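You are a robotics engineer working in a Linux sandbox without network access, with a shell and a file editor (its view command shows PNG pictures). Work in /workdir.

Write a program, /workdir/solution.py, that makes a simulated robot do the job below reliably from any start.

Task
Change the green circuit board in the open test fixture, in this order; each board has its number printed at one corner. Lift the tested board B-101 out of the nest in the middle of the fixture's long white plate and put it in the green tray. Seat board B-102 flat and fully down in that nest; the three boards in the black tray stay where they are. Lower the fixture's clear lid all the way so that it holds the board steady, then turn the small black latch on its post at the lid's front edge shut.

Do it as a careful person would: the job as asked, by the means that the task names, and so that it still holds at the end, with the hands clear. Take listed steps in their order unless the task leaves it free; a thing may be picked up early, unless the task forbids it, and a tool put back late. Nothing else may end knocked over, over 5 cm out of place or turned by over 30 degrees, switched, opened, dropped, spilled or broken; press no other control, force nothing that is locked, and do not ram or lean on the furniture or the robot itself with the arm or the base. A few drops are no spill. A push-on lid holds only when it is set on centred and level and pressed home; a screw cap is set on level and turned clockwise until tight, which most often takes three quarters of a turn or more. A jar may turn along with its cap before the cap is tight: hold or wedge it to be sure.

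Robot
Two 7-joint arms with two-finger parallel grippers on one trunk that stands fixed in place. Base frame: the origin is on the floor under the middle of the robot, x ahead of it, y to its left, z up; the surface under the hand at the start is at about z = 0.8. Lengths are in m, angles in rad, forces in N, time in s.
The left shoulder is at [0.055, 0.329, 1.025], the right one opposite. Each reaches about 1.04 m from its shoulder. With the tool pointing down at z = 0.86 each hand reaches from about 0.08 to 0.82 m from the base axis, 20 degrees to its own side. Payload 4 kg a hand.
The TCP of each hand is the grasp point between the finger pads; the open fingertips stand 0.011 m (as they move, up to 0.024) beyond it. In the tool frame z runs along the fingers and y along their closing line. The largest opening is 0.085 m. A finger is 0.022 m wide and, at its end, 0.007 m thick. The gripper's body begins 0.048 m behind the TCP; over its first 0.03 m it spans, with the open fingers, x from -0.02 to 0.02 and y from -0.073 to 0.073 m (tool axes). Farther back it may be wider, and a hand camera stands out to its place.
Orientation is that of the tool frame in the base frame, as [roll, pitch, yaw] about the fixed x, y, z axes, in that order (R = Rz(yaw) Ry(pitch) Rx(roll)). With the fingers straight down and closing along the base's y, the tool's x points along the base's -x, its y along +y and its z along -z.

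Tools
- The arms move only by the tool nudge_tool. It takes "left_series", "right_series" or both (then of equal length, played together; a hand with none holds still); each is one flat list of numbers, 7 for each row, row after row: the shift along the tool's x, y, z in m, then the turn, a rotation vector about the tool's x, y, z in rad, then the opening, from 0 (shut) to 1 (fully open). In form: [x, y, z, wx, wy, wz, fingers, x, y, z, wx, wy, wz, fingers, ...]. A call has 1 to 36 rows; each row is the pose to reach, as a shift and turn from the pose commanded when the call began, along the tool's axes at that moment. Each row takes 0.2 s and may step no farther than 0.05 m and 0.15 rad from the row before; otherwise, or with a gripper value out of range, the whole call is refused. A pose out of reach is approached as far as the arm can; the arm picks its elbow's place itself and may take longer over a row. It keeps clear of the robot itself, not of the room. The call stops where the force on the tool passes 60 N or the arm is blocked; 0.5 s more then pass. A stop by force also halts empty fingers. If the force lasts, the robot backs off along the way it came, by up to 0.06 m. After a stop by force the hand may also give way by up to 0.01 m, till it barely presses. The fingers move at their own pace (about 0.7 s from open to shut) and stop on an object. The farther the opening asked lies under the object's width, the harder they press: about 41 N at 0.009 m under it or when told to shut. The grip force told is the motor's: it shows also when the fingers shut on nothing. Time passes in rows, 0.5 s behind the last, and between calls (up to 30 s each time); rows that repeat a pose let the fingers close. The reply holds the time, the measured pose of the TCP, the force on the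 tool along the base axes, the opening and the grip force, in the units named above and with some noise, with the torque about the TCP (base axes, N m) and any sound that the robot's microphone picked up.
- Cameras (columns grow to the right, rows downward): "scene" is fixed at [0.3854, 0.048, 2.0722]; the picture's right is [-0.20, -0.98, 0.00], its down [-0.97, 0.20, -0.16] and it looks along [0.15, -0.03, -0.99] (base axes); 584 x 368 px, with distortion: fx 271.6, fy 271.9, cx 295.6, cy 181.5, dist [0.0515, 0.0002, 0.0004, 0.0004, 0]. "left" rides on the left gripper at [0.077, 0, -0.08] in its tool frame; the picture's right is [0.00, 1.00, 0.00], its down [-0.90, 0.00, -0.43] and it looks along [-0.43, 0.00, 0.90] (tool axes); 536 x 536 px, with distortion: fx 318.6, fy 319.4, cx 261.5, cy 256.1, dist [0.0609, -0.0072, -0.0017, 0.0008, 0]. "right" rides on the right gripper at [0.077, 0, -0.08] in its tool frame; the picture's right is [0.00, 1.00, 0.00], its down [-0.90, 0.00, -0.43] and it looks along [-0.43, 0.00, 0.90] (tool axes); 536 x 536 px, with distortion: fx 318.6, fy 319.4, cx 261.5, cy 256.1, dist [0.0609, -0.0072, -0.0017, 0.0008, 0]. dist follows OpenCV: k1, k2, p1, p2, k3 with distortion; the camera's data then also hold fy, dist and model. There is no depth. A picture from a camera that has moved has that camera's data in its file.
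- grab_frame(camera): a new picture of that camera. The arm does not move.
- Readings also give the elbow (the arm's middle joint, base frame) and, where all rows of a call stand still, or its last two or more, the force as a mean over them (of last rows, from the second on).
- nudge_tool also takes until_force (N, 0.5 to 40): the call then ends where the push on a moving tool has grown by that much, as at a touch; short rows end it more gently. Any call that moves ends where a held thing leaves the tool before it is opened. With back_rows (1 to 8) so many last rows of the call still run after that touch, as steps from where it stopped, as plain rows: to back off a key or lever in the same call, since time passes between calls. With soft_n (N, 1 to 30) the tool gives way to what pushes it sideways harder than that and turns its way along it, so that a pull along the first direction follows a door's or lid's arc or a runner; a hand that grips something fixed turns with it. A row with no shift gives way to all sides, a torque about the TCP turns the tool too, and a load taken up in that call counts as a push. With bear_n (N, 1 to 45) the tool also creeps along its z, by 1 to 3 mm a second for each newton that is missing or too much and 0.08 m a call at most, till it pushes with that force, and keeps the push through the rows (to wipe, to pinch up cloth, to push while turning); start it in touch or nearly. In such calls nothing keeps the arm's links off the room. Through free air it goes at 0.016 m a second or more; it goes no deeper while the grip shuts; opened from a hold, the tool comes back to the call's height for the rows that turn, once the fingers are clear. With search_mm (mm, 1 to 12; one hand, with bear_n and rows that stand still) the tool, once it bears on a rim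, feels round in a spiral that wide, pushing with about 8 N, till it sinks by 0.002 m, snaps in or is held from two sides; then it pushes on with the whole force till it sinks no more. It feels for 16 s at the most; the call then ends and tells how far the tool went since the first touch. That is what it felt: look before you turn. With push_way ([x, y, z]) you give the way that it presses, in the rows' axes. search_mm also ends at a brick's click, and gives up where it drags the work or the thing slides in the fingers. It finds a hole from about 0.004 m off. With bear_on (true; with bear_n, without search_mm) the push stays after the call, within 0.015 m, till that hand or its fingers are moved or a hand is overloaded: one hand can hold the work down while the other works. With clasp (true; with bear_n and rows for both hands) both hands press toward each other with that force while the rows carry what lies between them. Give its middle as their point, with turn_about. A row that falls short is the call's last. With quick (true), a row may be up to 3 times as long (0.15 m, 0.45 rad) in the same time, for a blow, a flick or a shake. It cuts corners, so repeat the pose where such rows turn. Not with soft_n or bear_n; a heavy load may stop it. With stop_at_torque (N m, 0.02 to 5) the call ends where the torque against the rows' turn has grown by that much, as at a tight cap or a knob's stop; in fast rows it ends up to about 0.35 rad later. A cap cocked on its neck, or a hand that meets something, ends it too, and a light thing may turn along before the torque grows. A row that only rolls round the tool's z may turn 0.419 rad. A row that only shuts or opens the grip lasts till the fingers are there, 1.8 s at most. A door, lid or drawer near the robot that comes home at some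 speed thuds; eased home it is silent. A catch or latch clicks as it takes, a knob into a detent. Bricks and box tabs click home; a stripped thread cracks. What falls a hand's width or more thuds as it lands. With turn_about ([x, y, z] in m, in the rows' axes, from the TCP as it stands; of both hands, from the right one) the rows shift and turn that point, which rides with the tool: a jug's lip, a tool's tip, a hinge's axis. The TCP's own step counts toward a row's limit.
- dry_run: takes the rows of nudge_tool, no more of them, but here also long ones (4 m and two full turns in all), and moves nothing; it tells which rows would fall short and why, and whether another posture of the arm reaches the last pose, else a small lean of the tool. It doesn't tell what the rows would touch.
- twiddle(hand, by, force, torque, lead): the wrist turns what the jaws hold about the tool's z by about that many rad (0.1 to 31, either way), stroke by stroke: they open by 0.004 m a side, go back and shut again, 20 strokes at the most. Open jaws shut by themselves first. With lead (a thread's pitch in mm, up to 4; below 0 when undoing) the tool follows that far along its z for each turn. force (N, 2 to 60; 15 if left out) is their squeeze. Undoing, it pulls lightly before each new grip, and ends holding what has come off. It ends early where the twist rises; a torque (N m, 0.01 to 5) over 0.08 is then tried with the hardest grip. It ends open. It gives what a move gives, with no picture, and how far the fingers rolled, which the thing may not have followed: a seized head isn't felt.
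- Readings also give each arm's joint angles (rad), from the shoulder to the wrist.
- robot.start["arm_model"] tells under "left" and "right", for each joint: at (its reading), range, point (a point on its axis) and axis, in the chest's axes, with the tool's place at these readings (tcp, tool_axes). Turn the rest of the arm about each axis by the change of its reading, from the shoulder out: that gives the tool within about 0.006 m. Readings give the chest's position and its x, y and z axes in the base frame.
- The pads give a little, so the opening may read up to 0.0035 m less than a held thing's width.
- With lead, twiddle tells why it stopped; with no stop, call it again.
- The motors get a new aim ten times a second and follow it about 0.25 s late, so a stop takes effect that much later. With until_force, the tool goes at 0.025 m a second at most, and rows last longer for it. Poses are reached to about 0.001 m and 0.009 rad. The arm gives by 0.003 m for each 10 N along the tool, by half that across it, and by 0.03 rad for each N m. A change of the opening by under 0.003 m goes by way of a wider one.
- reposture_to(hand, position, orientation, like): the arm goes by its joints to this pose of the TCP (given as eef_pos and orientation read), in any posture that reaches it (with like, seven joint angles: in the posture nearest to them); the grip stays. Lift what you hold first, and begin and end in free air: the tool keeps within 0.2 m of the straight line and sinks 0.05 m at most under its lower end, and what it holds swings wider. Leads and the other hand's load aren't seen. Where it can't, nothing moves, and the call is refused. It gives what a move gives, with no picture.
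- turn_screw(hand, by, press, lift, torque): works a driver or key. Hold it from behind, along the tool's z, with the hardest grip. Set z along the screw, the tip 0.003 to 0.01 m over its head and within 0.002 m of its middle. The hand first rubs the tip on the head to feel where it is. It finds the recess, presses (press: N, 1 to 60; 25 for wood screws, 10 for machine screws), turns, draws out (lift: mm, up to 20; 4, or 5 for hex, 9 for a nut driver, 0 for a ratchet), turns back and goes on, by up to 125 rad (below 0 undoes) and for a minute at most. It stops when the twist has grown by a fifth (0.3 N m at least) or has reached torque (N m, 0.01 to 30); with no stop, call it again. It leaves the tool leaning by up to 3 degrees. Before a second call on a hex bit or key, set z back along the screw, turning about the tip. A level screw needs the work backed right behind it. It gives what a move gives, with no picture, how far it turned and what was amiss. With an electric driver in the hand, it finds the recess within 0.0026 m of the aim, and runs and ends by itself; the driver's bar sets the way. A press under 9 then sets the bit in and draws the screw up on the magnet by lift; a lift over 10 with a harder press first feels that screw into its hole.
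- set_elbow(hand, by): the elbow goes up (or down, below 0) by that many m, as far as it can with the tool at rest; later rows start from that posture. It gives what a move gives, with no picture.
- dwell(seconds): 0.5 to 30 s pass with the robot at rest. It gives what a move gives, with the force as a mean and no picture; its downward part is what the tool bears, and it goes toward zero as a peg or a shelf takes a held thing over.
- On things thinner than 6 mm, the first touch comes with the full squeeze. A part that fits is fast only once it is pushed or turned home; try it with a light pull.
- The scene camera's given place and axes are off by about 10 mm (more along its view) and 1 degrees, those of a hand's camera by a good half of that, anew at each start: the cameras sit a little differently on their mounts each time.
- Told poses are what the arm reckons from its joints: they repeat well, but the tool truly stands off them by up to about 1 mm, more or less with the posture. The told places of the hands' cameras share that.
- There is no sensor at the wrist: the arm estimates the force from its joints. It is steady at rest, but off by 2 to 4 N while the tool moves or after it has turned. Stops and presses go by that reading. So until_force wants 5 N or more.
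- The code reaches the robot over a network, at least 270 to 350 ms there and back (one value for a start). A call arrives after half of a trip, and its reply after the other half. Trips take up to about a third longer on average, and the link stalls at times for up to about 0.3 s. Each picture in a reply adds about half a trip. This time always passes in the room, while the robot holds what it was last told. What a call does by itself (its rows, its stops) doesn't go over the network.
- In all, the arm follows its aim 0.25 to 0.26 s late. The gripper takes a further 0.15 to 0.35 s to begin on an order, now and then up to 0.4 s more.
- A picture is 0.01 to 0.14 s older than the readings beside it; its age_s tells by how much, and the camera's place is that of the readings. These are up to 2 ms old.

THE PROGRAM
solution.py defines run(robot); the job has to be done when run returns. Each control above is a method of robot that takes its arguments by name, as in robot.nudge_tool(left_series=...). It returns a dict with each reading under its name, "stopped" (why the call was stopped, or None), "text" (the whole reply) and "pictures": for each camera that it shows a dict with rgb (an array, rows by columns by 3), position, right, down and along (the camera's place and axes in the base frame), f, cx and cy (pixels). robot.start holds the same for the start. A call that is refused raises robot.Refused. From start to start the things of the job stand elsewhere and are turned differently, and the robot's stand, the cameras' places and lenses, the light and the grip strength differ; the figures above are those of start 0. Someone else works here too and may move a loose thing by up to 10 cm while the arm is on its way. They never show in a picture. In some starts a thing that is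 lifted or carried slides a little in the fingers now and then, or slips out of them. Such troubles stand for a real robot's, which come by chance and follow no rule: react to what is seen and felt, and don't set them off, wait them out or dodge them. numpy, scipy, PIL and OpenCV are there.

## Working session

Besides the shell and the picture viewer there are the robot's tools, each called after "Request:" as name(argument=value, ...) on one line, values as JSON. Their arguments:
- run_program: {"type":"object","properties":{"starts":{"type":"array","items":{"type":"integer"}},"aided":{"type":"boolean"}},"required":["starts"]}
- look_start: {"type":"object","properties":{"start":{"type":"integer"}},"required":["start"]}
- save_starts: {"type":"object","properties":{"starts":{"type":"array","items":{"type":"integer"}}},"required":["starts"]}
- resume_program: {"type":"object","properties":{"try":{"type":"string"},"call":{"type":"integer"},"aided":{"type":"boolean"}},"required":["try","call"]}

Start 0 reads:
clock: 0.0
left_eef_pos: [0.3738, 0.3354, 1.1293]
left_orientation: [-3.141, 0.002, -3.142]
left_contact_force: [0.0, 0.0, 0.0]
left_wrist_torque: [0.0, 0.0, 0.0]
left_finger_gap: 0.0851
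left_grip_force: 0.1
left_joint angles: [-1.854, -0.236, -1.475, 1.567, -0.236, 1.595, -2.766]
left_elbow: [0.0779, 0.2269, 1.432]
right_eef_pos: [0.3738, -0.3362, 1.1291]
right_orientation: [-3.14, 0.0, 3.14]
right_contact_force: [0.0, 0.0, 0.0]
right_wrist_torque: [0.0, 0.0, 0.0]
right_finger_gap: 0.0851
right_grip_force: 0.0
right_joint angles: [1.819, -0.483, 1.225, 1.621, 0.456, 1.684, 2.559]
right_elbow: [0.1161, -0.5119, 1.4001]
chest position: [0.0, -0.0001, 1.0249]
chest axes: [[1.0, 0.0, 0.0], [0.0, 1.0, 0.0], [0.0, 0.0, 1.0]]
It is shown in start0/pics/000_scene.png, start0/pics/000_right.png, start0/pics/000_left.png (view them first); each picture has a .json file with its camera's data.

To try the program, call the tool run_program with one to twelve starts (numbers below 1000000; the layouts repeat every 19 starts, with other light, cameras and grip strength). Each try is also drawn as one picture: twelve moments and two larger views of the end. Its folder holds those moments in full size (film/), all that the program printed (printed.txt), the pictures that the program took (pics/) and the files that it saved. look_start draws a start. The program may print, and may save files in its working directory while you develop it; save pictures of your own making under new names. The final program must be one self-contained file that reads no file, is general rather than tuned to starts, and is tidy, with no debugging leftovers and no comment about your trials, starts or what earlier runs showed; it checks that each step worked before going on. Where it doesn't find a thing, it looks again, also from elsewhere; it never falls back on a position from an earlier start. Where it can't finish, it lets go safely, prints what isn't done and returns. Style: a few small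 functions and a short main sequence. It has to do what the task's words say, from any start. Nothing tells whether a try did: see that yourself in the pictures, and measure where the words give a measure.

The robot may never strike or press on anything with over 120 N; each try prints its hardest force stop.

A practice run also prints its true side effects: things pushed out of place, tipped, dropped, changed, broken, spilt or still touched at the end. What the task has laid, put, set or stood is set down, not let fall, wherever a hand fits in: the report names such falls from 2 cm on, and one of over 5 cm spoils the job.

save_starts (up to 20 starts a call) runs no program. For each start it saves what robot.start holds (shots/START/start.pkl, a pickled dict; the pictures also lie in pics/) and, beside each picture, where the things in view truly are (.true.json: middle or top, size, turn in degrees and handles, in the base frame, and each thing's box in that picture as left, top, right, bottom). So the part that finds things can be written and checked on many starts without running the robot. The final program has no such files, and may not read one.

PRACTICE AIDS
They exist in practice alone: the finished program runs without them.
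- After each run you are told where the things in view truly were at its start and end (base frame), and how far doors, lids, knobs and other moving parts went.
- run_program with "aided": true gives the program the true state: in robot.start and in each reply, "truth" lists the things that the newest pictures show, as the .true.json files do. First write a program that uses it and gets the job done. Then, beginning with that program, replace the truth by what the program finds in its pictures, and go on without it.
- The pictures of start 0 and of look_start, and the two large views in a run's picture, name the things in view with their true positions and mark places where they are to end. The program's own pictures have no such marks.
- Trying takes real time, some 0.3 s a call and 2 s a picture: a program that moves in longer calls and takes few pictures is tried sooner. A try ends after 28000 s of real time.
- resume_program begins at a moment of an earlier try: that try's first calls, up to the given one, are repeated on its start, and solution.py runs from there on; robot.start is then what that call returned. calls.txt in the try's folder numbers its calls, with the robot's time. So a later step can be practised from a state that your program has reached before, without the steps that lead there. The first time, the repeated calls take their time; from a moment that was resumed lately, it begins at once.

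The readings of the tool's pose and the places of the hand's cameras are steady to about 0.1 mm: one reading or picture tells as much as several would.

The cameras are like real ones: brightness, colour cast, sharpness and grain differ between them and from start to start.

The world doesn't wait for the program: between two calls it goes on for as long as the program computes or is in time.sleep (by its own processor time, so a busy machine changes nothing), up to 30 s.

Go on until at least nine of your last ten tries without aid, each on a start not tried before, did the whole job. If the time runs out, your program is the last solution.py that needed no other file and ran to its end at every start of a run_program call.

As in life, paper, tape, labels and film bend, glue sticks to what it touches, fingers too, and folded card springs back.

```bash
cd /workdir; ls -laR . | head -60; for f in start0/pics/*.json; do echo $f; cat $f; echo; done; nproc; free -g; python3 -c "import cv2,scipy,numpy;print(cv2.__version__,scipy.__version__,numpy.__version__)"
```

```text
.:
total 16
drwxr-xr-x  4 agent agent 4096 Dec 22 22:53 .
drwxr-xr-x 22 root  root  4096 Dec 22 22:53 ..
drwxr-xr-x  2 agent agent 4096 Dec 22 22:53 pics
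drwxr-xr-x  3 agent agent 4096 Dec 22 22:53 start0

./pics:
total 8
drwxr-xr-x 2 agent agent 4096 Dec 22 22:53 .
drwxr-xr-x 4 agent agent 4096 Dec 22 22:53 ..

./start0:
total 12
drwxr-xr-x 3 agent agent 4096 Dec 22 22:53 .
drwxr-xr-x 4 agent agent 4096 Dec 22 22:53 ..
drwxr-xr-x 2 agent agent 4096 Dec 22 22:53 pics

./start0/pics:
total 1112
drwxr-xr-x 2 agent agent   4096 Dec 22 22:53 .
drwxr-xr-x 3 agent agent   4096 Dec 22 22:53 ..
-rw-r--r-- 1 agent agent    275 Jan  1  1970 000_left.json
-rw-r--r-- 1 agent agent 371868 Jan  1  1970 000_left.png
-rw-r--r-- 1 agent agent    277 Jan  1  1970 000_right.json
-rw-r--r-- 1 agent agent 423203 Jan  1  1970 000_right.png
-rw-r--r-- 1 agent agent    273 Jan  1  1970 000_scene.json
-rw-r--r-- 1 agent agent 317088 Jan  1  1970 000_scene.png
start0/pics/000_left.json
{"position": [0.2968, 0.3354, 1.2093], "right": [0.0014, 1.0, 0.0002], "down": [0.9023, -0.0014, 0.4311], "along": [0.4311, -0.0004, -0.9023], "f": 318.6, "cx": 261.5, "cy": 256.1, "fy": 319.4, "dist": [0.0609, -0.0072, -0.0017, 0.0008, 0], "model": "radial", "age_s": 0.116}
start0/pics/000_right.json
{"position": [0.2968, -0.3361, 1.2089], "right": [0.0036, 1.0, -0.0013], "down": [0.9027, -0.0028, 0.4303], "along": [0.4303, -0.0028, -0.9027], "f": 318.6, "cx": 261.5, "cy": 256.1, "fy": 319.4, "dist": [0.0609, -0.0072, -0.0017, 0.0008, 0], "model": "radial", "age_s": 0.122}
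start0/pics/000_scene.json
{"position": [0.3854, 0.048, 2.0722], "right": [-0.2024, -0.9793, 0.0], "down": [-0.967, 0.1998, -0.1579], "along": [0.1546, -0.032, -0.9875], "f": 271.6, "cx": 295.6, "cy": 181.5, "fy": 271.9, "dist": [0.0515, 0.0002, 0.0004, 0.0004, 0], "model": "radial", "age_s": 0.131}
2
               total        used        free      shared  buff/cache   available
Mem:               3           0           3           0           0           3
Swap:              0           0           0
4.12.0 1.16.1 2.3.5
```

View /workdir/start0/pics/000_scene.png

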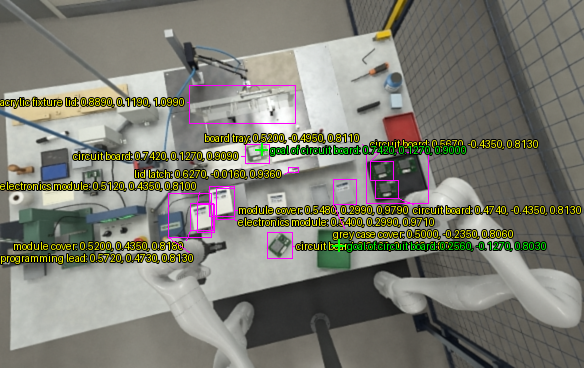

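View /workdir/start0/pics/000_right.png

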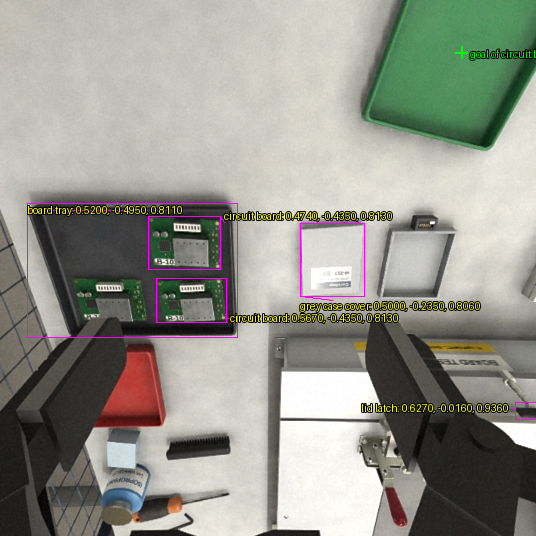

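View /workdir/start0/pics/000_left.png

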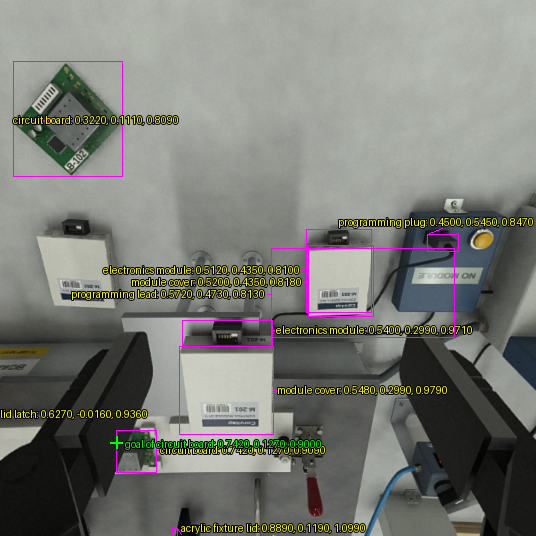

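Request:
save_starts(starts=[0,1,2,3,4,5,6,7,8,9,10,11,12,13,14,15,16,17,18])

```text
shots/0: start.pkl, pics/000_scene.true.json, pics/000_right.true.json, pics/000_left.true.json
shots/1: start.pkl, pics/000_scene.true.json, pics/000_right.true.json, pics/000_left.true.json
shots/2: start.pkl, pics/000_scene.true.json, pics/000_right.true.json, pics/000_left.true.json
shots/3: start.pkl, pics/000_scene.true.json, pics/000_right.true.json, pics/000_left.true.json
shots/4: start.pkl, pics/000_scene.true.json, pics/000_right.true.json, pics/000_left.true.json
shots/5: start.pkl, pics/000_scene.true.json, pics/000_right.true.json, pics/000_left.true.json
shots/6: start.pkl, pics/000_scene.true.json, pics/000_right.true.json, pics/000_left.true.json
shots/7: start.pkl, pics/000_scene.true.json, pics/000_right.true.json, pics/000_left.true.json
shots/8: start.pkl, pics/000_scene.true.json, pics/000_right.true.json, pics/000_left.true.json
shots/9: start.pkl, pics/000_scene.true.json, pics/000_right.true.json, pics/000_left.true.json
shots/10: start.pkl, pics/000_scene.true.json, pics/000_right.true.json, pics/000_left.true.json
shots/11: start.pkl, pics/000_scene.true.json, pics/000_right.true.json, pics/000_left.true.json
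shots/12: start.pkl, pics/000_scene.true.json, pics/000_right.true.json, pics/000_left.true.json
shots/13: start.pkl, pics/000_scene.true.json, pics/000_right.true.json, pics/000_left.true.json
shots/14: start.pkl, pics/000_scene.true.json, pics/000_right.true.json, pics/000_left.true.json
shots/15: start.pkl, pics/000_scene.true.json, pics/000_right.true.json, pics/000_left.true.json
shots/16: start.pkl, pics/000_scene.true.json, pics/000_right.true.json, pics/000_left.true.json
shots/17: start.pkl, pics/000_scene.true.json, pics/000_right.true.json, pics/000_left.true.json
shots/18: start.pkl, pics/000_scene.true.json, pics/000_right.true.json, pics/000_left.true.json
```

```bash
cd /workdir; ls -R shots/0; cat shots/0/pics/000_scene.true.json; python3 -c "
import pickle
d=pickle.load(open('shots/0/start.pkl','rb'))
for k,v in d.items():
    if k=='pictures':
        for c,p in v.items(): print(c,{a:(b if a!='rgb' else b.shape) for a,b in p.items()})
    else: print(k,repr(v))
"
```

```text
shots/0:
pics
start.pkl

shots/0/pics:
000_left.json
000_left.png
000_left.true.json
000_right.json
000_right.png
000_right.true.json
000_scene.json
000_scene.png
000_scene.true.json
{"time_s": 0.0, "things": [{"name": "circuit board", "centre": [0.742, 0.127, 0.909], "size": [0.094, 0.072, 0.018], "yaw": 90.0, "tilt": 0, "foot_top_z": [0.9, 0.918], "box": [245, 144, 269, 163]}, {"name": "green tray", "top": [0.256, -0.127, 0.803], "size": [0.138, 0.158], "yaw": 76.0}, {"name": "circuit board", "centre": [0.322, 0.111, 0.809], "size": [0.094, 0.072, 0.018], "yaw": 130.0, "tilt": 0, "foot_top_z": [0.8, 0.818], "box": [267, 232, 292, 258]}, {"name": "board nest", "top": [0.742, 0.127, 0.9], "size": [0.097, 0.075], "yaw": 90.0}, {"name": "acrylic fixture lid", "centre": [0.889, 0.119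, 1.099], "handles": [[0.85, 0.07, 1.224]], "moves": "turns", "axis": [0.0, 1.0, 0.0], "pivot": [0.935, 0.05, 0.92], "now": 72.0, "shut_open": [0.0, 72.0], "box": [189, 85, 295, 123]}, {"name": "lid latch", "centre": [0.627, -0.016, 0.936], "handles": [[0.627, -0.023, 0.94]], "moves": "turns", "axis": [0.0, 0.0, 1.0], "pivot": [0.627, -0.015, 0.891], "now": 90.0, "shut_open": [0.0, 90.0], "box": [288, 167, 298, 172]}, {"name": "module cover", "centre": [0.548, 0.299, 0.979], "size": [0.082, 0.104, 0.012], "yaw": 90.0, "tilt": 0, "foot_top_z": [0.973, 0.985], "box": [209, 186, 234, 216]}, {"name": "electronics module", "centre": [0.54, 0.299, 0.971], "size": [0.082, 0.121, 0.02], "yaw": 90.0, "tilt": 0, "foot_top_z": [0.961, 0.981], "box": [216, 188, 234, 219]}, {"name": "circuit board", "centre": [0.474, -0.435, 0.813], "size": [0.094, 0.072, 0.018], "yaw": 87.0, "tilt": 0, "foot_top_z": [0.804, 0.822], "box": [375, 180, 398, 198]}, {"name": "module cover", "centre": [0.52, 0.435, 0.818], "size": [0.082, 0.104, 0.012], "yaw": 93.0, "tilt": 0, "foot_top_z": [0.812, 0.824], "box": [190, 203, 213, 230]}, {"name": "grey case cover", "centre": [0.5, -0.235, 0.806], "size": [0.082, 0.104, 0.012], "yaw": 94.0, "tilt": 0, "foot_top_z": [0.8, 0.812], "box": [333, 179, 356, 204]}, {"name": "programming plug", "centre": [0.45, 0.545, 0.847], "size": [0.022, 0.014, 0.037], "yaw": 90.0, "tilt": 0, "foot_top_z": [0.829, 0.866]}, {"name": "electronics module", "centre": [0.512, 0.435, 0.81], "size": [0.082, 0.121, 0.02], "yaw": 93.0, "tilt": 0, "foot_top_z": [0.8, 0.82], "box": [197, 204, 214, 232]}, {"name": "circuit board", "centre": [0.567, -0.435, 0.813], "size": [0.094, 0.072, 0.018], "yaw": 93.0, "tilt": 0, "foot_top_z": [0.804, 0.822], "box": [370, 161, 393, 180]}, {"name": "board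 tray", "centre": [0.52, -0.495, 0.811], "size": [0.25, 0.2, 0.022], "yaw": 90.0, "tilt": 0, "foot_top_z": [0.8, 0.822], "box": [366, 152, 428, 203]}, {"name": "programming lead", "centre": [0.572, 0.473, 0.813], "corners": [[0.45, 0.545, 0.866], [0.599, 0.346, 0.802], [0.624, 0.389, 0.802], [0.589, 0.581, 0.806]], "top_z": 0.883, "box": [168, 193, 211, 237]}]}stopped None
text 'clock: 0.0\nleft_eef_pos: [0.3738, 0.3354, 1.1293]\nleft_orientation: [-3.141, 0.002, -3.142]\nleft_contact_force: [0.0, 0.0, 0.0]\nleft_wrist_torque: [0.0, 0.0, 0.0]\nleft_finger_gap: 0.0851\nleft_grip_force: 0.1\nleft_joint angles: [-1.854, -0.236, -1.475, 1.567, -0.236, 1.595, -2.766]\nleft_elbow: [0.0779, 0.2269, 1.432]\nright_eef_pos: [0.3738, -0.3362, 1.1291]\nright_orientation: [-3.14, 0.0, 3.14]\nright_contact_force: [0.0, 0.0, 0.0]\nright_wrist_torque: [0.0, 0.0, 0.0]\nright_finger_gap: 0.0851\nright_grip_force: 0.0\nright_joint angles: [1.819, -0.483, 1.225, 1.621, 0.456, 1.684, 2.559]\nright_elbow: [0.1161, -0.5119, 1.4001]\nchest position: [0.0, -0.0001, 1.0249]\nchest axes: [[1.0, 0.0, 0.0], [0.0, 1.0, 0.0], [0.0, 0.0, 1.0]]'
clock 0.0
left_eef_pos [0.3738, 0.3354, 1.1293]
left_orientation [-3.141, 0.002, -3.142]
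left_contact_force [0.0, 0.0, 0.0]
left_wrist_torque [0.0, 0.0, 0.0]
left_finger_gap 0.0851
left_grip_force 0.1
left_joint angles [-1.854, -0.236, -1.475, 1.567, -0.236, 1.595, -2.766]
left_elbow [0.0779, 0.2269, 1.432]
right_eef_pos [0.3738, -0.3362, 1.1291]
right_orientation [-3.14, 0.0, 3.14]
right_contact_force [0.0, 0.0, 0.0]
right_wrist_torque [0.0, 0.0, 0.0]
right_finger_gap 0.0851
right_grip_force 0.0
right_joint angles [1.819, -0.483, 1.225, 1.621, 0.456, 1.684, 2.559]
right_elbow [0.1161, -0.5119, 1.4001]
chest position [0.0, -0.0001, 1.0249]
chest axes [[1.0, 0.0, 0.0], [0.0, 1.0, 0.0], [0.0, 0.0, 1.0]]
scene {'position': array([0.3854, 0.048 , 2.0722]), 'right': array([-0.2024, -0.9793,  0.    ]), 'down': array([-0.967 ,  0.1998, -0.1579]), 'along': array([ 0.1546, -0.032 , -0.9875]), 'f': 271.6, 'cx': 295.6, 'cy': 181.5, 'fy': 271.9, 'dist': array([0.0515, 0.0002, 0.0004, 0.0004, 0.    ]), 'model': 'radial', 'age_s': 0.131, 'rgb': (368, 584, 3)}
right {'position': array([ 0.2968, -0.3361,  1.2089]), 'right': array([ 0.0036,  1.    , -0.0013]), 'down': array([ 0.9027, -0.0028,  0.4303]), 'along': array([ 0.4303, -0.0028, -0.9027]), 'f': 318.6, 'cx': 261.5, 'cy': 256.1, 'fy': 319.4, 'dist': array([ 0.0609, -0.0072, -0.0017,  0.0008,  0.    ]), 'model': 'radial', 'age_s': 0.122, 'rgb': (536, 536, 3)}
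left {'position': array([0.2968, 0.3354, 1.2093]), 'right': array([1.4e-03, 1.0e+00, 2.0e-04]), 'down': array([ 0.9023, -0.0014,  0.4311]), 'along': array([ 4.311e-01, -4.000e-04, -9.023e-01]), 'f': 318.6, 'cx': 261.5, 'cy': 256.1, 'fy': 319.4, 'dist': array([ 0.0609, -0.0072, -0.0017,  0.0008,  0.    ]), 'model': 'radial', 'age_s': 0.116, 'rgb': (536, 536, 3)}
arm_model {'left': {'at': [-1.85319, -0.23579, -1.47533, 1.56765, -0.23527, 1.59488, -2.76704], 'range': [[-3.05433, 3.05433], [-2.19911, 2.19911], [-3.05433, 3.05433], [0.03491, 2.53073], [-3.05433, 3.05433], [-2.04204, 2.04204], [-3.05433, 3.05433]], 'point': [[0.06, 0.33, -0.1284], [0.0548, 0.3285, 0.0], [0.0624, 0.2795, 0.2046], [0.0784, 0.2266, 0.4076], [0.2746, 0.297, 0.4114], [0.3733, 0.3356, 0.4141], [0.3736, 0.3354, 0.2467]], 'axis': [[0.0, 0.0, -1.0], [-0.9604, -0.2787, 0.0], [0.0651, -0.2244, 0.9723], [-0.3612, 0.903, 0.2326], [0.9304, 0.3657, 0.0253], [-0.3658, 0.9307, -0.0004], [0.0014, 0.0001, -1.0]], 'slides': [False, False, False, False, False, False, False], 'tcp': [0.3737, 0.3355, 0.1046], 'tool_axes': [[-1.0, 0.0, -0.0014], [0.0, 1.0, 0.0001], [0.0014, 0.0001, -1.0]]}, 'right': {'at': [1.81916, -0.48258, 1.22452, 1.62124, 0.4564, 1.68407, 2.55935], 'range': [[-3.05433, 3.05433], [-2.19911, 2.19911], [-3.05433, 3.05433], [0.03491, 2.53073], [-3.05433, 3.05433], [-2.04204, 2.04204], [-3.05433, 3.05433]], 'point': [[0.06, -0.33, -0.1284], [0.0652, -0.3287, 0.0], [0.0954, -0.4218, 0.1863], [0.116, -0.5118, 0.3755], [0.2858, -0.3937, 0.4018], [0.3738, -0.3358, 0.4137], [0.3737, -0.3359, 0.2462]], 'axis': [[0.0, 0.0, 1.0], [-0.9693, -0.2458, 0.0], [-0.1141, 0.4499, -0.8858], [-0.5338, 0.7242, 0.4366], [-0.8311, -0.5446, -0.1127], [-0.548, 0.8365, -0.0015], [-0.0005, 0.0014, 1.0]], 'slides': [False, False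, False, False, False, False, False], 'tcp': [0.3738, -0.3361, 0.1042], 'tool_axes': [[-1.0, 0.0022, -0.0005], [0.0022, 1.0, -0.0014], [0.0005, -0.0014, -1.0]]}}
```

```bash
cd /workdir; cat > summ.py <<'E'
import json,pickle,sys
for s in range(19):
    d=pickle.load(open(f'shots/{s}/start.pkl','rb'))
    print('==',s,d['left_eef_pos'],d['right_eef_pos'],d['chest position'],d['chest axes'][0],d['pictures']['scene']['position'],d['pictures']['scene']['along'],d['pictures']['scene']['f'],d['pictures']['scene']['rgb'].shape,d['pictures']['left']['f'],d['pictures']['left']['rgb'].shape)
    t=json.load(open(f'shots/{s}/pics/000_scene.true.json'))['things']
    for o in t:
        if o['name'] in('circuit board','green tray','board nest','board tray'):
            print('   ',o['name'],o.get('centre',o.get('top')),o['size'],o['yaw'])
        if o['name'] in('acrylic fixture lid','lid latch'):
            print('   ',o['name'],o['centre'],o['handles'],o['axis'],o['pivot'],o['now'],o['shut_open'])
E
python3 summ.py
python3 -c "
from PIL import Image
im=Image.open('shots/0/pics/000_scene.png');im.resize((im.width*3,im.height*3),Image.LANCZOS).save('pics/s0.png')"
```

```text
== 0 [0.3738, 0.3354, 1.1293] [0.3738, -0.3362, 1.1291] [0.0, -0.0001, 1.0249] [1.0, 0.0, 0.0] [0.3854 0.048  2.0722] [ 0.1546 -0.032  -0.9875] 271.6 (368, 584, 3) 318.6 (536, 536, 3)
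    circuit board [0.742, 0.127, 0.909] [0.094, 0.072, 0.018] 90.0
    green tray [0.256, -0.127, 0.803] [0.138, 0.158] 76.0
    circuit board [0.322, 0.111, 0.809] [0.094, 0.072, 0.018] 130.0
    board nest [0.742, 0.127, 0.9] [0.097, 0.075] 90.0
    acrylic fixture lid [0.889, 0.119, 1.099] [[0.85, 0.07, 1.224]] [0.0, 1.0, 0.0] [0.935, 0.05, 0.92] 72.0 [0.0, 72.0]
    lid latch [0.627, -0.016, 0.936] [[0.627, -0.023, 0.94]] [0.0, 0.0, 1.0] [0.627, -0.015, 0.891] 90.0 [0.0, 90.0]
    circuit board [0.474, -0.435, 0.813] [0.094, 0.072, 0.018] 87.0
    circuit board [0.567, -0.435, 0.813] [0.094, 0.072, 0.018] 93.0
    board tray [0.52, -0.495, 0.811] [0.25, 0.2, 0.022] 90.0
== 1 [0.3738, 0.3359, 1.129] [0.3735, -0.3349, 1.1295] [-0.0001, -0.0, 1.0247] [1.0, 0.0, 0.0] [0.3407 0.1472 2.0504] [ 0.213  -0.1202 -0.9696] 301.2 (368, 584, 3) 318.6 (536, 536, 3)
    circuit board [0.742, 0.127, 0.909] [0.094, 0.072, 0.018] 90.0
    green tray [0.299, -0.193, 0.803] [0.138, 0.158] 73.0
    circuit board [0.329, 0.108, 0.809] [0.094, 0.072, 0.018] -17.0
    board nest [0.742, 0.127, 0.9] [0.097, 0.075] 90.0
    acrylic fixture lid [0.889, 0.119, 1.099] [[0.85, 0.07, 1.224]] [0.0, 1.0, 0.0] [0.935, 0.05, 0.92] 72.0 [0.0, 72.0]
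    lid latch [0.627, -0.016, 0.936] [[0.627, -0.023, 0.94]] [0.0, 0.0, 1.0] [0.627, -0.015, 0.891] 90.0 [0.0, 90.0]
    circuit board [0.474, -0.435, 0.813] [0.094, 0.072, 0.018] 87.0
    circuit board [0.567, -0.435, 0.813] [0.094, 0.072, 0.018] 93.0
    board tray [0.52, -0.495, 0.811] [0.25, 0.2, 0.022] 90.0
== 2 [0.3735, 0.3356, 1.1294] [0.3742, -0.3351, 1.1292] [-0.0, 0.0001, 1.0246] [1.0, 0.0, 0.0] [0.3525 0.1065 2.0862] [ 0.2094 -0.1139 -0.9712] 306.5 (368, 584, 3) 318.6 (536, 536, 3)
    circuit board [0.792, 0.127, 0.909] [0.094, 0.072, 0.018] 90.0
    green tray [0.322, -0.326, 0.803] [0.138, 0.158] 97.0
    circuit board [0.376, 0.106, 0.809] [0.094, 0.072, 0.018] -8.0
    board nest [0.792, 0.127, 0.9] [0.097, 0.075] 90.0
    acrylic fixture lid [0.939, 0.119, 1.099] [[0.9, 0.07, 1.224]] [0.0, 1.0, 0.0] [0.985, 0.05, 0.92] 72.0 [0.0, 72.0]
    lid latch [0.677, -0.016, 0.936] [[0.677, -0.023, 0.94]] [0.0, 0.0, 1.0] [0.677, -0.015, 0.891] 90.0 [0.0, 90.0]
    circuit board [0.524, -0.435, 0.813] [0.094, 0.072, 0.018] 87.0
    board tray [0.57, -0.495, 0.811] [0.25, 0.2, 0.022] 90.0
    circuit board [0.617, -0.435, 0.813] [0.094, 0.072, 0.018] 93.0
== 3 [0.3737, 0.3354, 1.1296] [0.3737, -0.3356, 1.1292] [-0.0001, 0.0001, 1.0248] [1.0, 0.0, 0.0] [0.2009 0.0568 2.0707] [ 0.3221  0.0297 -0.9463] 261.8 (368, 584, 3) 318.6 (536, 536, 3)
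    circuit board [0.742, 0.177, 0.909] [0.094, 0.072, 0.018] 90.0
    green tray [0.309, -0.003, 0.803] [0.138, 0.158] -55.0
    circuit board [0.271, 0.18, 0.809] [0.094, 0.072, 0.018] -150.0
    board nest [0.742, 0.177, 0.9] [0.097, 0.075] 90.0
    acrylic fixture lid [0.889, 0.169, 1.099] [[0.85, 0.12, 1.224]] [0.0, 1.0, 0.0] [0.935, 0.1, 0.92] 72.0 [0.0, 72.0]
    lid latch [0.627, 0.034, 0.936] [[0.627, 0.027, 0.94]] [0.0, 0.0, 1.0] [0.627, 0.035, 0.891] 90.0 [0.0, 90.0]
    circuit board [0.474, -0.385, 0.813] [0.094, 0.072, 0.018] 87.0
    board tray [0.52, -0.445, 0.811] [0.25, 0.2, 0.022] 90.0
    circuit board [0.567, -0.385, 0.813] [0.094, 0.072, 0.018] 93.0
== 4 [0.3742, 0.3348, 1.1302] [0.3737, -0.3348, 1.1295] [0.0, -0.0, 1.0247] [1.0, 0.0, 0.0] [ 0.2262 -0.1799  2.0705] [ 0.257   0.2769 -0.9259] 335.3 (368, 584, 3) 318.6 (536, 536, 3)
    circuit board [0.742, 0.127, 0.909] [0.094, 0.072, 0.018] 90.0
    green tray [0.268, -0.13, 0.803] [0.138, 0.158] -61.0
    circuit board [0.233, 0.083, 0.809] [0.094, 0.072, 0.018] 95.0
    board nest [0.742, 0.127, 0.9] [0.097, 0.075] 90.0
    acrylic fixture lid [0.889, 0.119, 1.099] [[0.85, 0.07, 1.224]] [0.0, 1.0, 0.0] [0.935, 0.05, 0.92] 72.0 [0.0, 72.0]
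    lid latch [0.627, -0.016, 0.936] [[0.627, -0.023, 0.94]] [0.0, 0.0, 1.0] [0.627, -0.015, 0.891] 90.0 [0.0, 90.0]
    circuit board [0.474, -0.435, 0.813] [0.094, 0.072, 0.018] 87.0
    circuit board [0.567, -0.435, 0.813] [0.094, 0.072, 0.018] 93.0
    board tray [0.52, -0.495, 0.811] [0.25, 0.2, 0.022] 90.0
== 5 [0.3735, 0.3356, 1.1289] [0.3737, -0.3357, 1.1295] [0.0002, 0.0001, 1.0248] [1.0, 0.0, 0.0] [ 0.3817 -0.0345  2.1247] [ 0.0945  0.131  -0.9869] 314.3 (368, 584, 3) 318.6 (536, 536, 3)
    circuit board [0.742, 0.227, 0.909] [0.094, 0.072, 0.018] 90.0
    green tray [0.223, -0.248, 0.803] [0.138, 0.158] 4.0
    circuit board [0.325, 0.238, 0.809] [0.094, 0.072, 0.018] -27.0
    board nest [0.742, 0.227, 0.9] [0.097, 0.075] 90.0
    acrylic fixture lid [0.889, 0.219, 1.099] [[0.85, 0.17, 1.224]] [0.0, 1.0, 0.0] [0.935, 0.15, 0.92] 72.0 [0.0, 72.0]
    lid latch [0.627, 0.084, 0.936] [[0.627, 0.077, 0.94]] [0.0, 0.0, 1.0] [0.627, 0.085, 0.891] 90.0 [0.0, 90.0]
    circuit board [0.474, -0.335, 0.813] [0.094, 0.072, 0.018] 87.0
    board tray [0.52, -0.395, 0.811] [0.25, 0.2, 0.022] 90.0
    circuit board [0.567, -0.335, 0.813] [0.094, 0.072, 0.018] 93.0
    circuit board [0.566, -0.454, 0.813] [0.094, 0.072, 0.018] 89.0
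== 6 [0.3734, 0.3348, 1.1295] [0.3737, -0.3357, 1.1292] [0.0, -0.0, 1.0249] [1.0, 0.0, 0.0] [0.1348 0.1107 2.0312] [ 0.3874 -0.0867 -0.9178] 275.2 (368, 584, 3) 318.6 (536, 536, 3)
    circuit board [0.742, 0.227, 0.909] [0.094, 0.072, 0.018] 90.0
    green tray [0.241, -0.188, 0.803] [0.138, 0.158] -163.0
    circuit board [0.32, 0.194, 0.809] [0.094, 0.072, 0.018] 64.0
    board nest [0.742, 0.227, 0.9] [0.097, 0.075] 90.0
    acrylic fixture lid [0.889, 0.219, 1.099] [[0.85, 0.17, 1.224]] [0.0, 1.0, 0.0] [0.935, 0.15, 0.92] 72.0 [0.0, 72.0]
    lid latch [0.627, 0.084, 0.936] [[0.627, 0.077, 0.94]] [0.0, 0.0, 1.0] [0.627, 0.085, 0.891] 90.0 [0.0, 90.0]
    circuit board [0.474, -0.335, 0.813] [0.094, 0.072, 0.018] 87.0
    board tray [0.52, -0.395, 0.811] [0.25, 0.2, 0.022] 90.0
    circuit board [0.567, -0.335, 0.813] [0.094, 0.072, 0.018] 93.0
    circuit board [0.566, -0.454, 0.813] [0.094, 0.072, 0.018] 89.0
== 7 [0.3739, 0.3354, 1.13] [0.3741, -0.3354, 1.1292] [-0.0001, 0.0002, 1.0247] [1.0, 0.0, 0.0] [ 0.3066 -0.1026  2.0902] [ 0.185   0.1859 -0.965 ] 322.8 (368, 584, 3) 318.6 (536, 536, 3)
    circuit board [0.742, 0.127, 0.909] [0.094, 0.072, 0.018] 90.0
    green tray [0.289, -0.247, 0.803] [0.138, 0.158] -85.0
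    circuit board [0.246, 0.099, 0.809] [0.094, 0.072, 0.018] 85.0
    board nest [0.742, 0.127, 0.9] [0.097, 0.075] 90.0
    acrylic fixture lid [0.889, 0.119, 1.099] [[0.85, 0.07, 1.224]] [0.0, 1.0, 0.0] [0.935, 0.05, 0.92] 72.0 [0.0, 72.0]
    lid latch [0.627, -0.016, 0.936] [[0.627, -0.023, 0.94]] [0.0, 0.0, 1.0] [0.627, -0.015, 0.891] 90.0 [0.0, 90.0]
    circuit board [0.474, -0.435, 0.813] [0.094, 0.072, 0.018] 87.0
    circuit board [0.567, -0.435, 0.813] [0.094, 0.072, 0.018] 93.0
    board tray [0.52, -0.495, 0.811] [0.25, 0.2, 0.022] 90.0
== 8 [0.3731, 0.3361, 1.1295] [0.3734, -0.3351, 1.1295] [-0.0, -0.0, 1.0247] [1.0, 0.0, 0.0] [ 0.2358 -0.1292  2.0947] [ 0.2444  0.2908 -0.925 ] 376.2 (368, 584, 3) 318.6 (536, 536, 3)
    circuit board [0.742, 0.177, 0.909] [0.094, 0.072, 0.018] 90.0
    green tray [0.222, 0.039, 0.803] [0.138, 0.158] 79.0
    circuit board [0.218, 0.201, 0.809] [0.094, 0.072, 0.018] -43.0
    board nest [0.742, 0.177, 0.9] [0.097, 0.075] 90.0
    acrylic fixture lid [0.889, 0.169, 1.099] [[0.85, 0.12, 1.224]] [0.0, 1.0, 0.0] [0.935, 0.1, 0.92] 72.0 [0.0, 72.0]
    lid latch [0.627, 0.034, 0.936] [[0.627, 0.027, 0.94]] [0.0, 0.0, 1.0] [0.627, 0.035, 0.891] 90.0 [0.0, 90.0]
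    circuit board [0.474, -0.385, 0.813] [0.094, 0.072, 0.018] 87.0
    board tray [0.52, -0.445, 0.811] [0.25, 0.2, 0.022] 90.0
    circuit board [0.567, -0.385, 0.813] [0.094, 0.072, 0.018] 93.0
== 9 [0.3728, 0.3353, 1.1296] [0.3734, -0.3359, 1.1297] [-0.0001, 0.0002, 1.0248] [1.0, 0.0, 0.0] [ 1.1960e-01 -1.4000e-03  2.0641e+00] [ 0.3611 -0.0557 -0.9309] 259.4 (368, 584, 3) 318.6 (536, 536, 3)
    circuit board [0.742, 0.177, 0.909] [0.094, 0.072, 0.018] 90.0
    green tray [0.29, -0.318, 0.803] [0.138, 0.158] -118.0
    circuit board [0.26, 0.152, 0.809] [0.094, 0.072, 0.018] -138.0
    board nest [0.742, 0.177, 0.9] [0.097, 0.075] 90.0
    acrylic fixture lid [0.889, 0.169, 1.099] [[0.85, 0.12, 1.224]] [0.0, 1.0, 0.0] [0.935, 0.1, 0.92] 72.0 [0.0, 72.0]
    lid latch [0.627, 0.034, 0.936] [[0.627, 0.027, 0.94]] [0.0, 0.0, 1.0] [0.627, 0.035, 0.891] 90.0 [0.0, 90.0]
    circuit board [0.474, -0.385, 0.813] [0.094, 0.072, 0.018] 87.0
    board tray [0.52, -0.445, 0.811] [0.25, 0.2, 0.022] 90.0
    circuit board [0.567, -0.385, 0.813] [0.094, 0.072, 0.018] 93.0
== 10 [0.3738, 0.3355, 1.1294] [0.4988, -0.3355, 1.1294] [0.0001, 0.0001, 1.0248] [1.0, 0.0, 0.0] [0.3354 0.0258 2.0764] [ 0.1887 -0.084  -0.9784] 286.8 (368, 584, 3) 318.6 (536, 536, 3)
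    circuit board [0.742, 0.077, 0.909] [0.094, 0.072, 0.018] 90.0
    green tray [0.3, -0.3, 0.803] [0.138, 0.158] 28.0
    circuit board [0.33, 0.087, 0.809] [0.094, 0.072, 0.018] 107.0
    board nest [0.742, 0.077, 0.9] [0.097, 0.075] 90.0
    acrylic fixture lid [0.889, 0.069, 1.099] [[0.85, 0.02, 1.224]] [0.0, 1.0, 0.0] [0.935, 0.0, 0.92] 72.0 [0.0, 72.0]
    lid latch [0.627, -0.066, 0.936] [[0.627, -0.073, 0.94]] [0.0, 0.0, 1.0] [0.627, -0.065, 0.891] 90.0 [0.0, 90.0]
    circuit board [0.474, -0.485, 0.813] [0.094, 0.072, 0.018] 87.0
    circuit board [0.567, -0.485, 0.813] [0.094, 0.072, 0.018] 93.0
== 11 [0.3733, 0.3355, 1.1291] [0.3739, -0.3352, 1.1291] [-0.0001, 0.0001, 1.0246] [1.0, 0.0, 0.0] [0.199  0.0566 2.0682] [ 0.3011 -0.063  -0.9515] 258.9 (368, 584, 3) 318.6 (536, 536, 3)
    circuit board [0.742, 0.127, 0.909] [0.094, 0.072, 0.018] 90.0
    green tray [0.265, -0.139, 0.803] [0.138, 0.158] -60.0
    circuit board [0.255, 0.095, 0.809] [0.094, 0.072, 0.018] 104.0
    board nest [0.742, 0.127, 0.9] [0.097, 0.075] 90.0
    acrylic fixture lid [0.889, 0.119, 1.099] [[0.85, 0.07, 1.224]] [0.0, 1.0, 0.0] [0.935, 0.05, 0.92] 72.0 [0.0, 72.0]
    lid latch [0.627, -0.016, 0.936] [[0.627, -0.023, 0.94]] [0.0, 0.0, 1.0] [0.627, -0.015, 0.891] 90.0 [0.0, 90.0]
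    circuit board [0.474, -0.435, 0.813] [0.094, 0.072, 0.018] 87.0
    circuit board [0.567, -0.435, 0.813] [0.094, 0.072, 0.018] 93.0
    board tray [0.52, -0.495, 0.811] [0.25, 0.2, 0.022] 90.0
== 12 [0.3735, 0.3355, 1.129] [0.3735, -0.3361, 1.1291] [0.0, 0.0, 1.0249] [1.0, 0.0, 0.0] [0.212  0.0943 2.0239] [ 0.3868 -0.0289 -0.9217] 291.9 (368, 584, 3) 318.6 (536, 536, 3)
    circuit board [0.742, 0.177, 0.909] [0.094, 0.072, 0.018] 90.0
    green tray [0.224, -0.013, 0.803] [0.138, 0.158] -91.0
    circuit board [0.352, 0.207, 0.809] [0.094, 0.072, 0.018] -22.0
    board nest [0.742, 0.177, 0.9] [0.097, 0.075] 90.0
    acrylic fixture lid [0.889, 0.169, 1.099] [[0.85, 0.12, 1.224]] [0.0, 1.0, 0.0] [0.935, 0.1, 0.92] 72.0 [0.0, 72.0]
    lid latch [0.627, 0.034, 0.936] [[0.627, 0.027, 0.94]] [0.0, 0.0, 1.0] [0.627, 0.035, 0.891] 90.0 [0.0, 90.0]
    circuit board [0.474, -0.385, 0.813] [0.094, 0.072, 0.018] 87.0
    board tray [0.52, -0.445, 0.811] [0.25, 0.2, 0.022] 90.0
    circuit board [0.567, -0.385, 0.813] [0.094, 0.072, 0.018] 93.0
== 13 [0.3736, 0.3357, 1.1295] [0.3739, -0.3351, 1.1294] [0.0002, -0.0001, 1.0248] [1.0, 0.0, 0.0] [0.4296 0.1874 2.099 ] [ 0.1523 -0.0814 -0.985 ] 280.9 (368, 584, 3) 318.6 (536, 536, 3)
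    circuit board [0.792, 0.177, 0.909] [0.094, 0.072, 0.018] 90.0
    green tray [0.279, -0.291, 0.803] [0.138, 0.158] -92.0
    circuit board [0.289, 0.156, 0.809] [0.094, 0.072, 0.018] -108.0
    board nest [0.792, 0.177, 0.9] [0.097, 0.075] 90.0
    acrylic fixture lid [0.939, 0.169, 1.099] [[0.9, 0.12, 1.224]] [0.0, 1.0, 0.0] [0.985, 0.1, 0.92] 72.0 [0.0, 72.0]
    lid latch [0.677, 0.034, 0.936] [[0.677, 0.027, 0.94]] [0.0, 0.0, 1.0] [0.677, 0.035, 0.891] 90.0 [0.0, 90.0]
    circuit board [0.524, -0.385, 0.813] [0.094, 0.072, 0.018] 87.0
    board tray [0.57, -0.445, 0.811] [0.25, 0.2, 0.022] 90.0
    circuit board [0.617, -0.385, 0.813] [0.094, 0.072, 0.018] 93.0
== 14 [0.3741, 0.3356, 1.1296] [0.3729, -0.3357, 1.1294] [0.0001, 0.0, 1.0249] [1.0, 0.0, 0.0] [ 0.1206 -0.1967  2.0377] [ 0.3237  0.293  -0.8996] 294.8 (368, 584, 3) 318.6 (536, 536, 3)
    circuit board [0.742, 0.127, 0.909] [0.094, 0.072, 0.018] 90.0
    green tray [0.241, -0.198, 0.803] [0.138, 0.158] 140.0
    circuit board [0.234, 0.154, 0.809] [0.094, 0.072, 0.018] -95.0
    board nest [0.742, 0.127, 0.9] [0.097, 0.075] 90.0
    acrylic fixture lid [0.889, 0.119, 1.099] [[0.85, 0.07, 1.224]] [0.0, 1.0, 0.0] [0.935, 0.05, 0.92] 72.0 [0.0, 72.0]
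    lid latch [0.627, -0.016, 0.936] [[0.627, -0.023, 0.94]] [0.0, 0.0, 1.0] [0.627, -0.015, 0.891] 90.0 [0.0, 90.0]
    circuit board [0.474, -0.435, 0.813] [0.094, 0.072, 0.018] 87.0
    circuit board [0.567, -0.435, 0.813] [0.094, 0.072, 0.018] 93.0
    board tray [0.52, -0.495, 0.811] [0.25, 0.2, 0.022] 90.0
== 15 [0.3735, 0.3349, 1.1287] [0.3739, -0.3354, 1.1291] [-0.0, -0.0, 1.0248] [1.0, 0.0, 0.0] [0.2836 0.268  2.049 ] [ 0.2531 -0.2192 -0.9423] 344.0 (368, 584, 3) 318.6 (536, 536, 3)
    circuit board [0.742, 0.177, 0.909] [0.094, 0.072, 0.018] 90.0
    green tray [0.259, -0.212, 0.803] [0.138, 0.158] 58.0
    circuit board [0.34, 0.165, 0.809] [0.094, 0.072, 0.018] -84.0
    board nest [0.742, 0.177, 0.9] [0.097, 0.075] 90.0
    acrylic fixture lid [0.889, 0.169, 1.099] [[0.85, 0.12, 1.224]] [0.0, 1.0, 0.0] [0.935, 0.1, 0.92] 72.0 [0.0, 72.0]
    lid latch [0.627, 0.034, 0.936] [[0.627, 0.027, 0.94]] [0.0, 0.0, 1.0] [0.627, 0.035, 0.891] 90.0 [0.0, 90.0]
    circuit board [0.474, -0.385, 0.813] [0.094, 0.072, 0.018] 87.0
    board tray [0.52, -0.445, 0.811] [0.25, 0.2, 0.022] 90.0
    circuit board [0.567, -0.385, 0.813] [0.094, 0.072, 0.018] 93.0
== 16 [0.373, 0.3351, 1.1289] [0.3734, -0.3357, 1.1287] [-0.0, 0.0001, 1.0249] [1.0, 0.0, 0.0] [ 0.972  -0.0847  2.3202] [-0.3405  0.0451 -0.9392] 492.4 (368, 584, 3) 318.6 (536, 536, 3)
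    circuit board [0.742, 0.127, 0.909] [0.094, 0.072, 0.018] 90.0
    green tray [0.284, -0.087, 0.803] [0.138, 0.158] -128.0
    circuit board [0.363, 0.098, 0.809] [0.094, 0.072, 0.018] 165.0
    board nest [0.742, 0.127, 0.9] [0.097, 0.075] 90.0
    acrylic fixture lid [0.889, 0.119, 1.099] [[0.85, 0.07, 1.224]] [0.0, 1.0, 0.0] [0.935, 0.05, 0.92] 72.0 [0.0, 72.0]
    lid latch [0.627, -0.016, 0.936] [[0.627, -0.023, 0.94]] [0.0, 0.0, 1.0] [0.627, -0.015, 0.891] 90.0 [0.0, 90.0]
    circuit board [0.474, -0.435, 0.813] [0.094, 0.072, 0.018] 87.0
    circuit board [0.567, -0.435, 0.813] [0.094, 0.072, 0.018] 93.0
    board tray [0.52, -0.495, 0.811] [0.25, 0.2, 0.022] 90.0
== 17 [0.3733, 0.3354, 1.1291] [0.374, -0.3352, 1.129] [-0.0001, 0.0, 1.0249] [1.0, 0.0, 0.0] [0.4185 0.2087 2.0916] [ 0.1507 -0.1386 -0.9788] 352.6 (368, 584, 3) 318.6 (536, 536, 3)
    circuit board [0.742, 0.127, 0.909] [0.094, 0.072, 0.018] 90.0
    green tray [0.257, -0.277, 0.803] [0.138, 0.158] -91.0
    circuit board [0.356, 0.166, 0.809] [0.094, 0.072, 0.018] -88.0
    board nest [0.742, 0.127, 0.9] [0.097, 0.075] 90.0
    acrylic fixture lid [0.889, 0.119, 1.099] [[0.85, 0.07, 1.224]] [0.0, 1.0, 0.0] [0.935, 0.05, 0.92] 72.0 [0.0, 72.0]
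    lid latch [0.627, -0.016, 0.936] [[0.627, -0.023, 0.94]] [0.0, 0.0, 1.0] [0.627, -0.015, 0.891] 90.0 [0.0, 90.0]
    circuit board [0.474, -0.435, 0.813] [0.094, 0.072, 0.018] 87.0
    circuit board [0.567, -0.435, 0.813] [0.094, 0.072, 0.018] 93.0
    board tray [0.52, -0.495, 0.811] [0.25, 0.2, 0.022] 90.0
== 18 [0.3738, 0.3355, 1.1287] [0.4987, -0.3359, 1.1297] [0.0, 0.0002, 1.0248] [1.0, 0.0, 0.0] [0.3099 0.1028 2.0761] [ 0.2092 -0.1053 -0.9722] 278.6 (368, 584, 3) 318.6 (536, 536, 3)
    circuit board [0.742, 0.077, 0.909] [0.094, 0.072, 0.018] 90.0
    green tray [0.309, -0.228, 0.803] [0.138, 0.158] 60.0
    circuit board [0.269, 0.07, 0.809] [0.094, 0.072, 0.018] -60.0
    board nest [0.742, 0.077, 0.9] [0.097, 0.075] 90.0
    acrylic fixture lid [0.889, 0.069, 1.099] [[0.85, 0.02, 1.224]] [0.0, 1.0, 0.0] [0.935, 0.0, 0.92] 72.0 [0.0, 72.0]
    lid latch [0.627, -0.066, 0.936] [[0.627, -0.073, 0.94]] [0.0, 0.0, 1.0] [0.627, -0.065, 0.891] 90.0 [0.0, 90.0]
    circuit board [0.474, -0.485, 0.813] [0.094, 0.072, 0.018] 87.0
    circuit board [0.567, -0.485, 0.813] [0.094, 0.072, 0.018] 93.0
```

View /workdir/pics/s0.png

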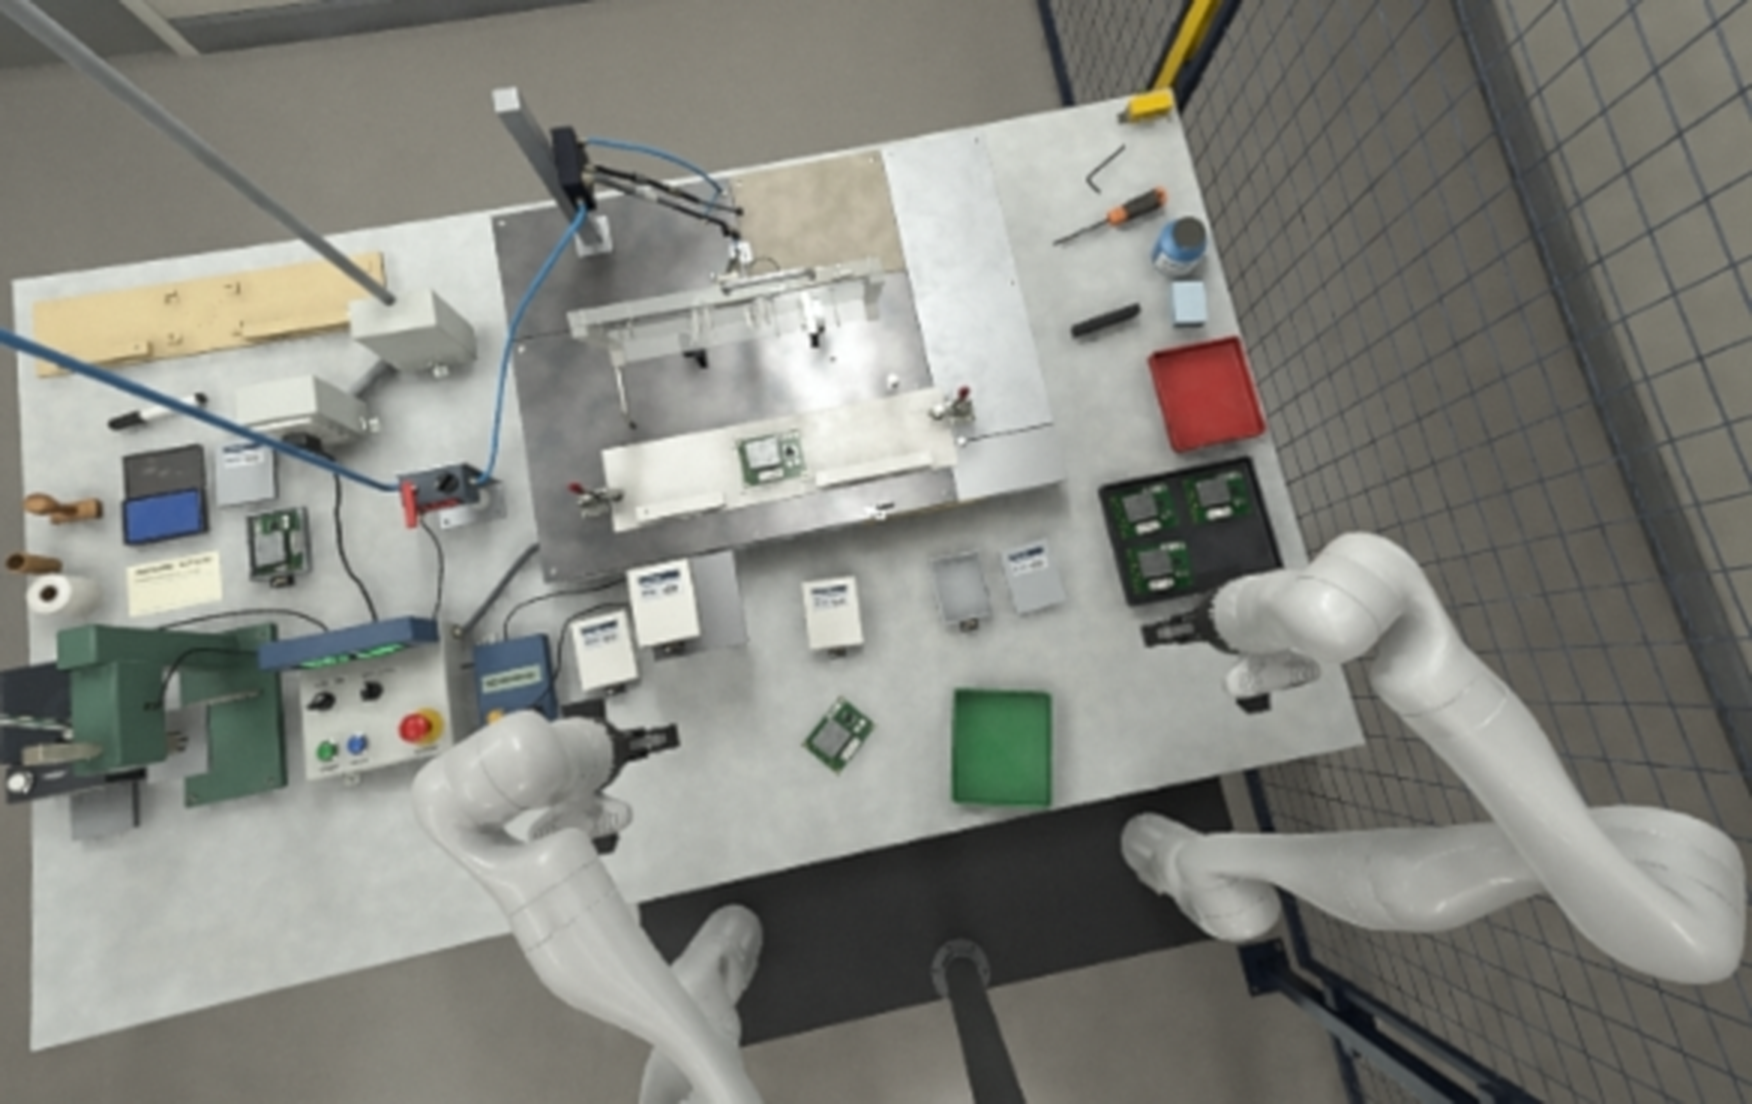

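```bash
cd /workdir; python3 -c "
from PIL import Image
W,H=584,368
for name,ids in (('a',range(1,10)),('b',range(10,19))):
    m=Image.new('RGB',(W*3,H*3))
    for i,s in enumerate(ids):
        m.paste(Image.open(f'shots/{s}/pics/000_scene.png'),((i%3)*W,(i//3)*H))
    m.save(f'pics/m{name}.png')
"
```

```text
(no output)
```

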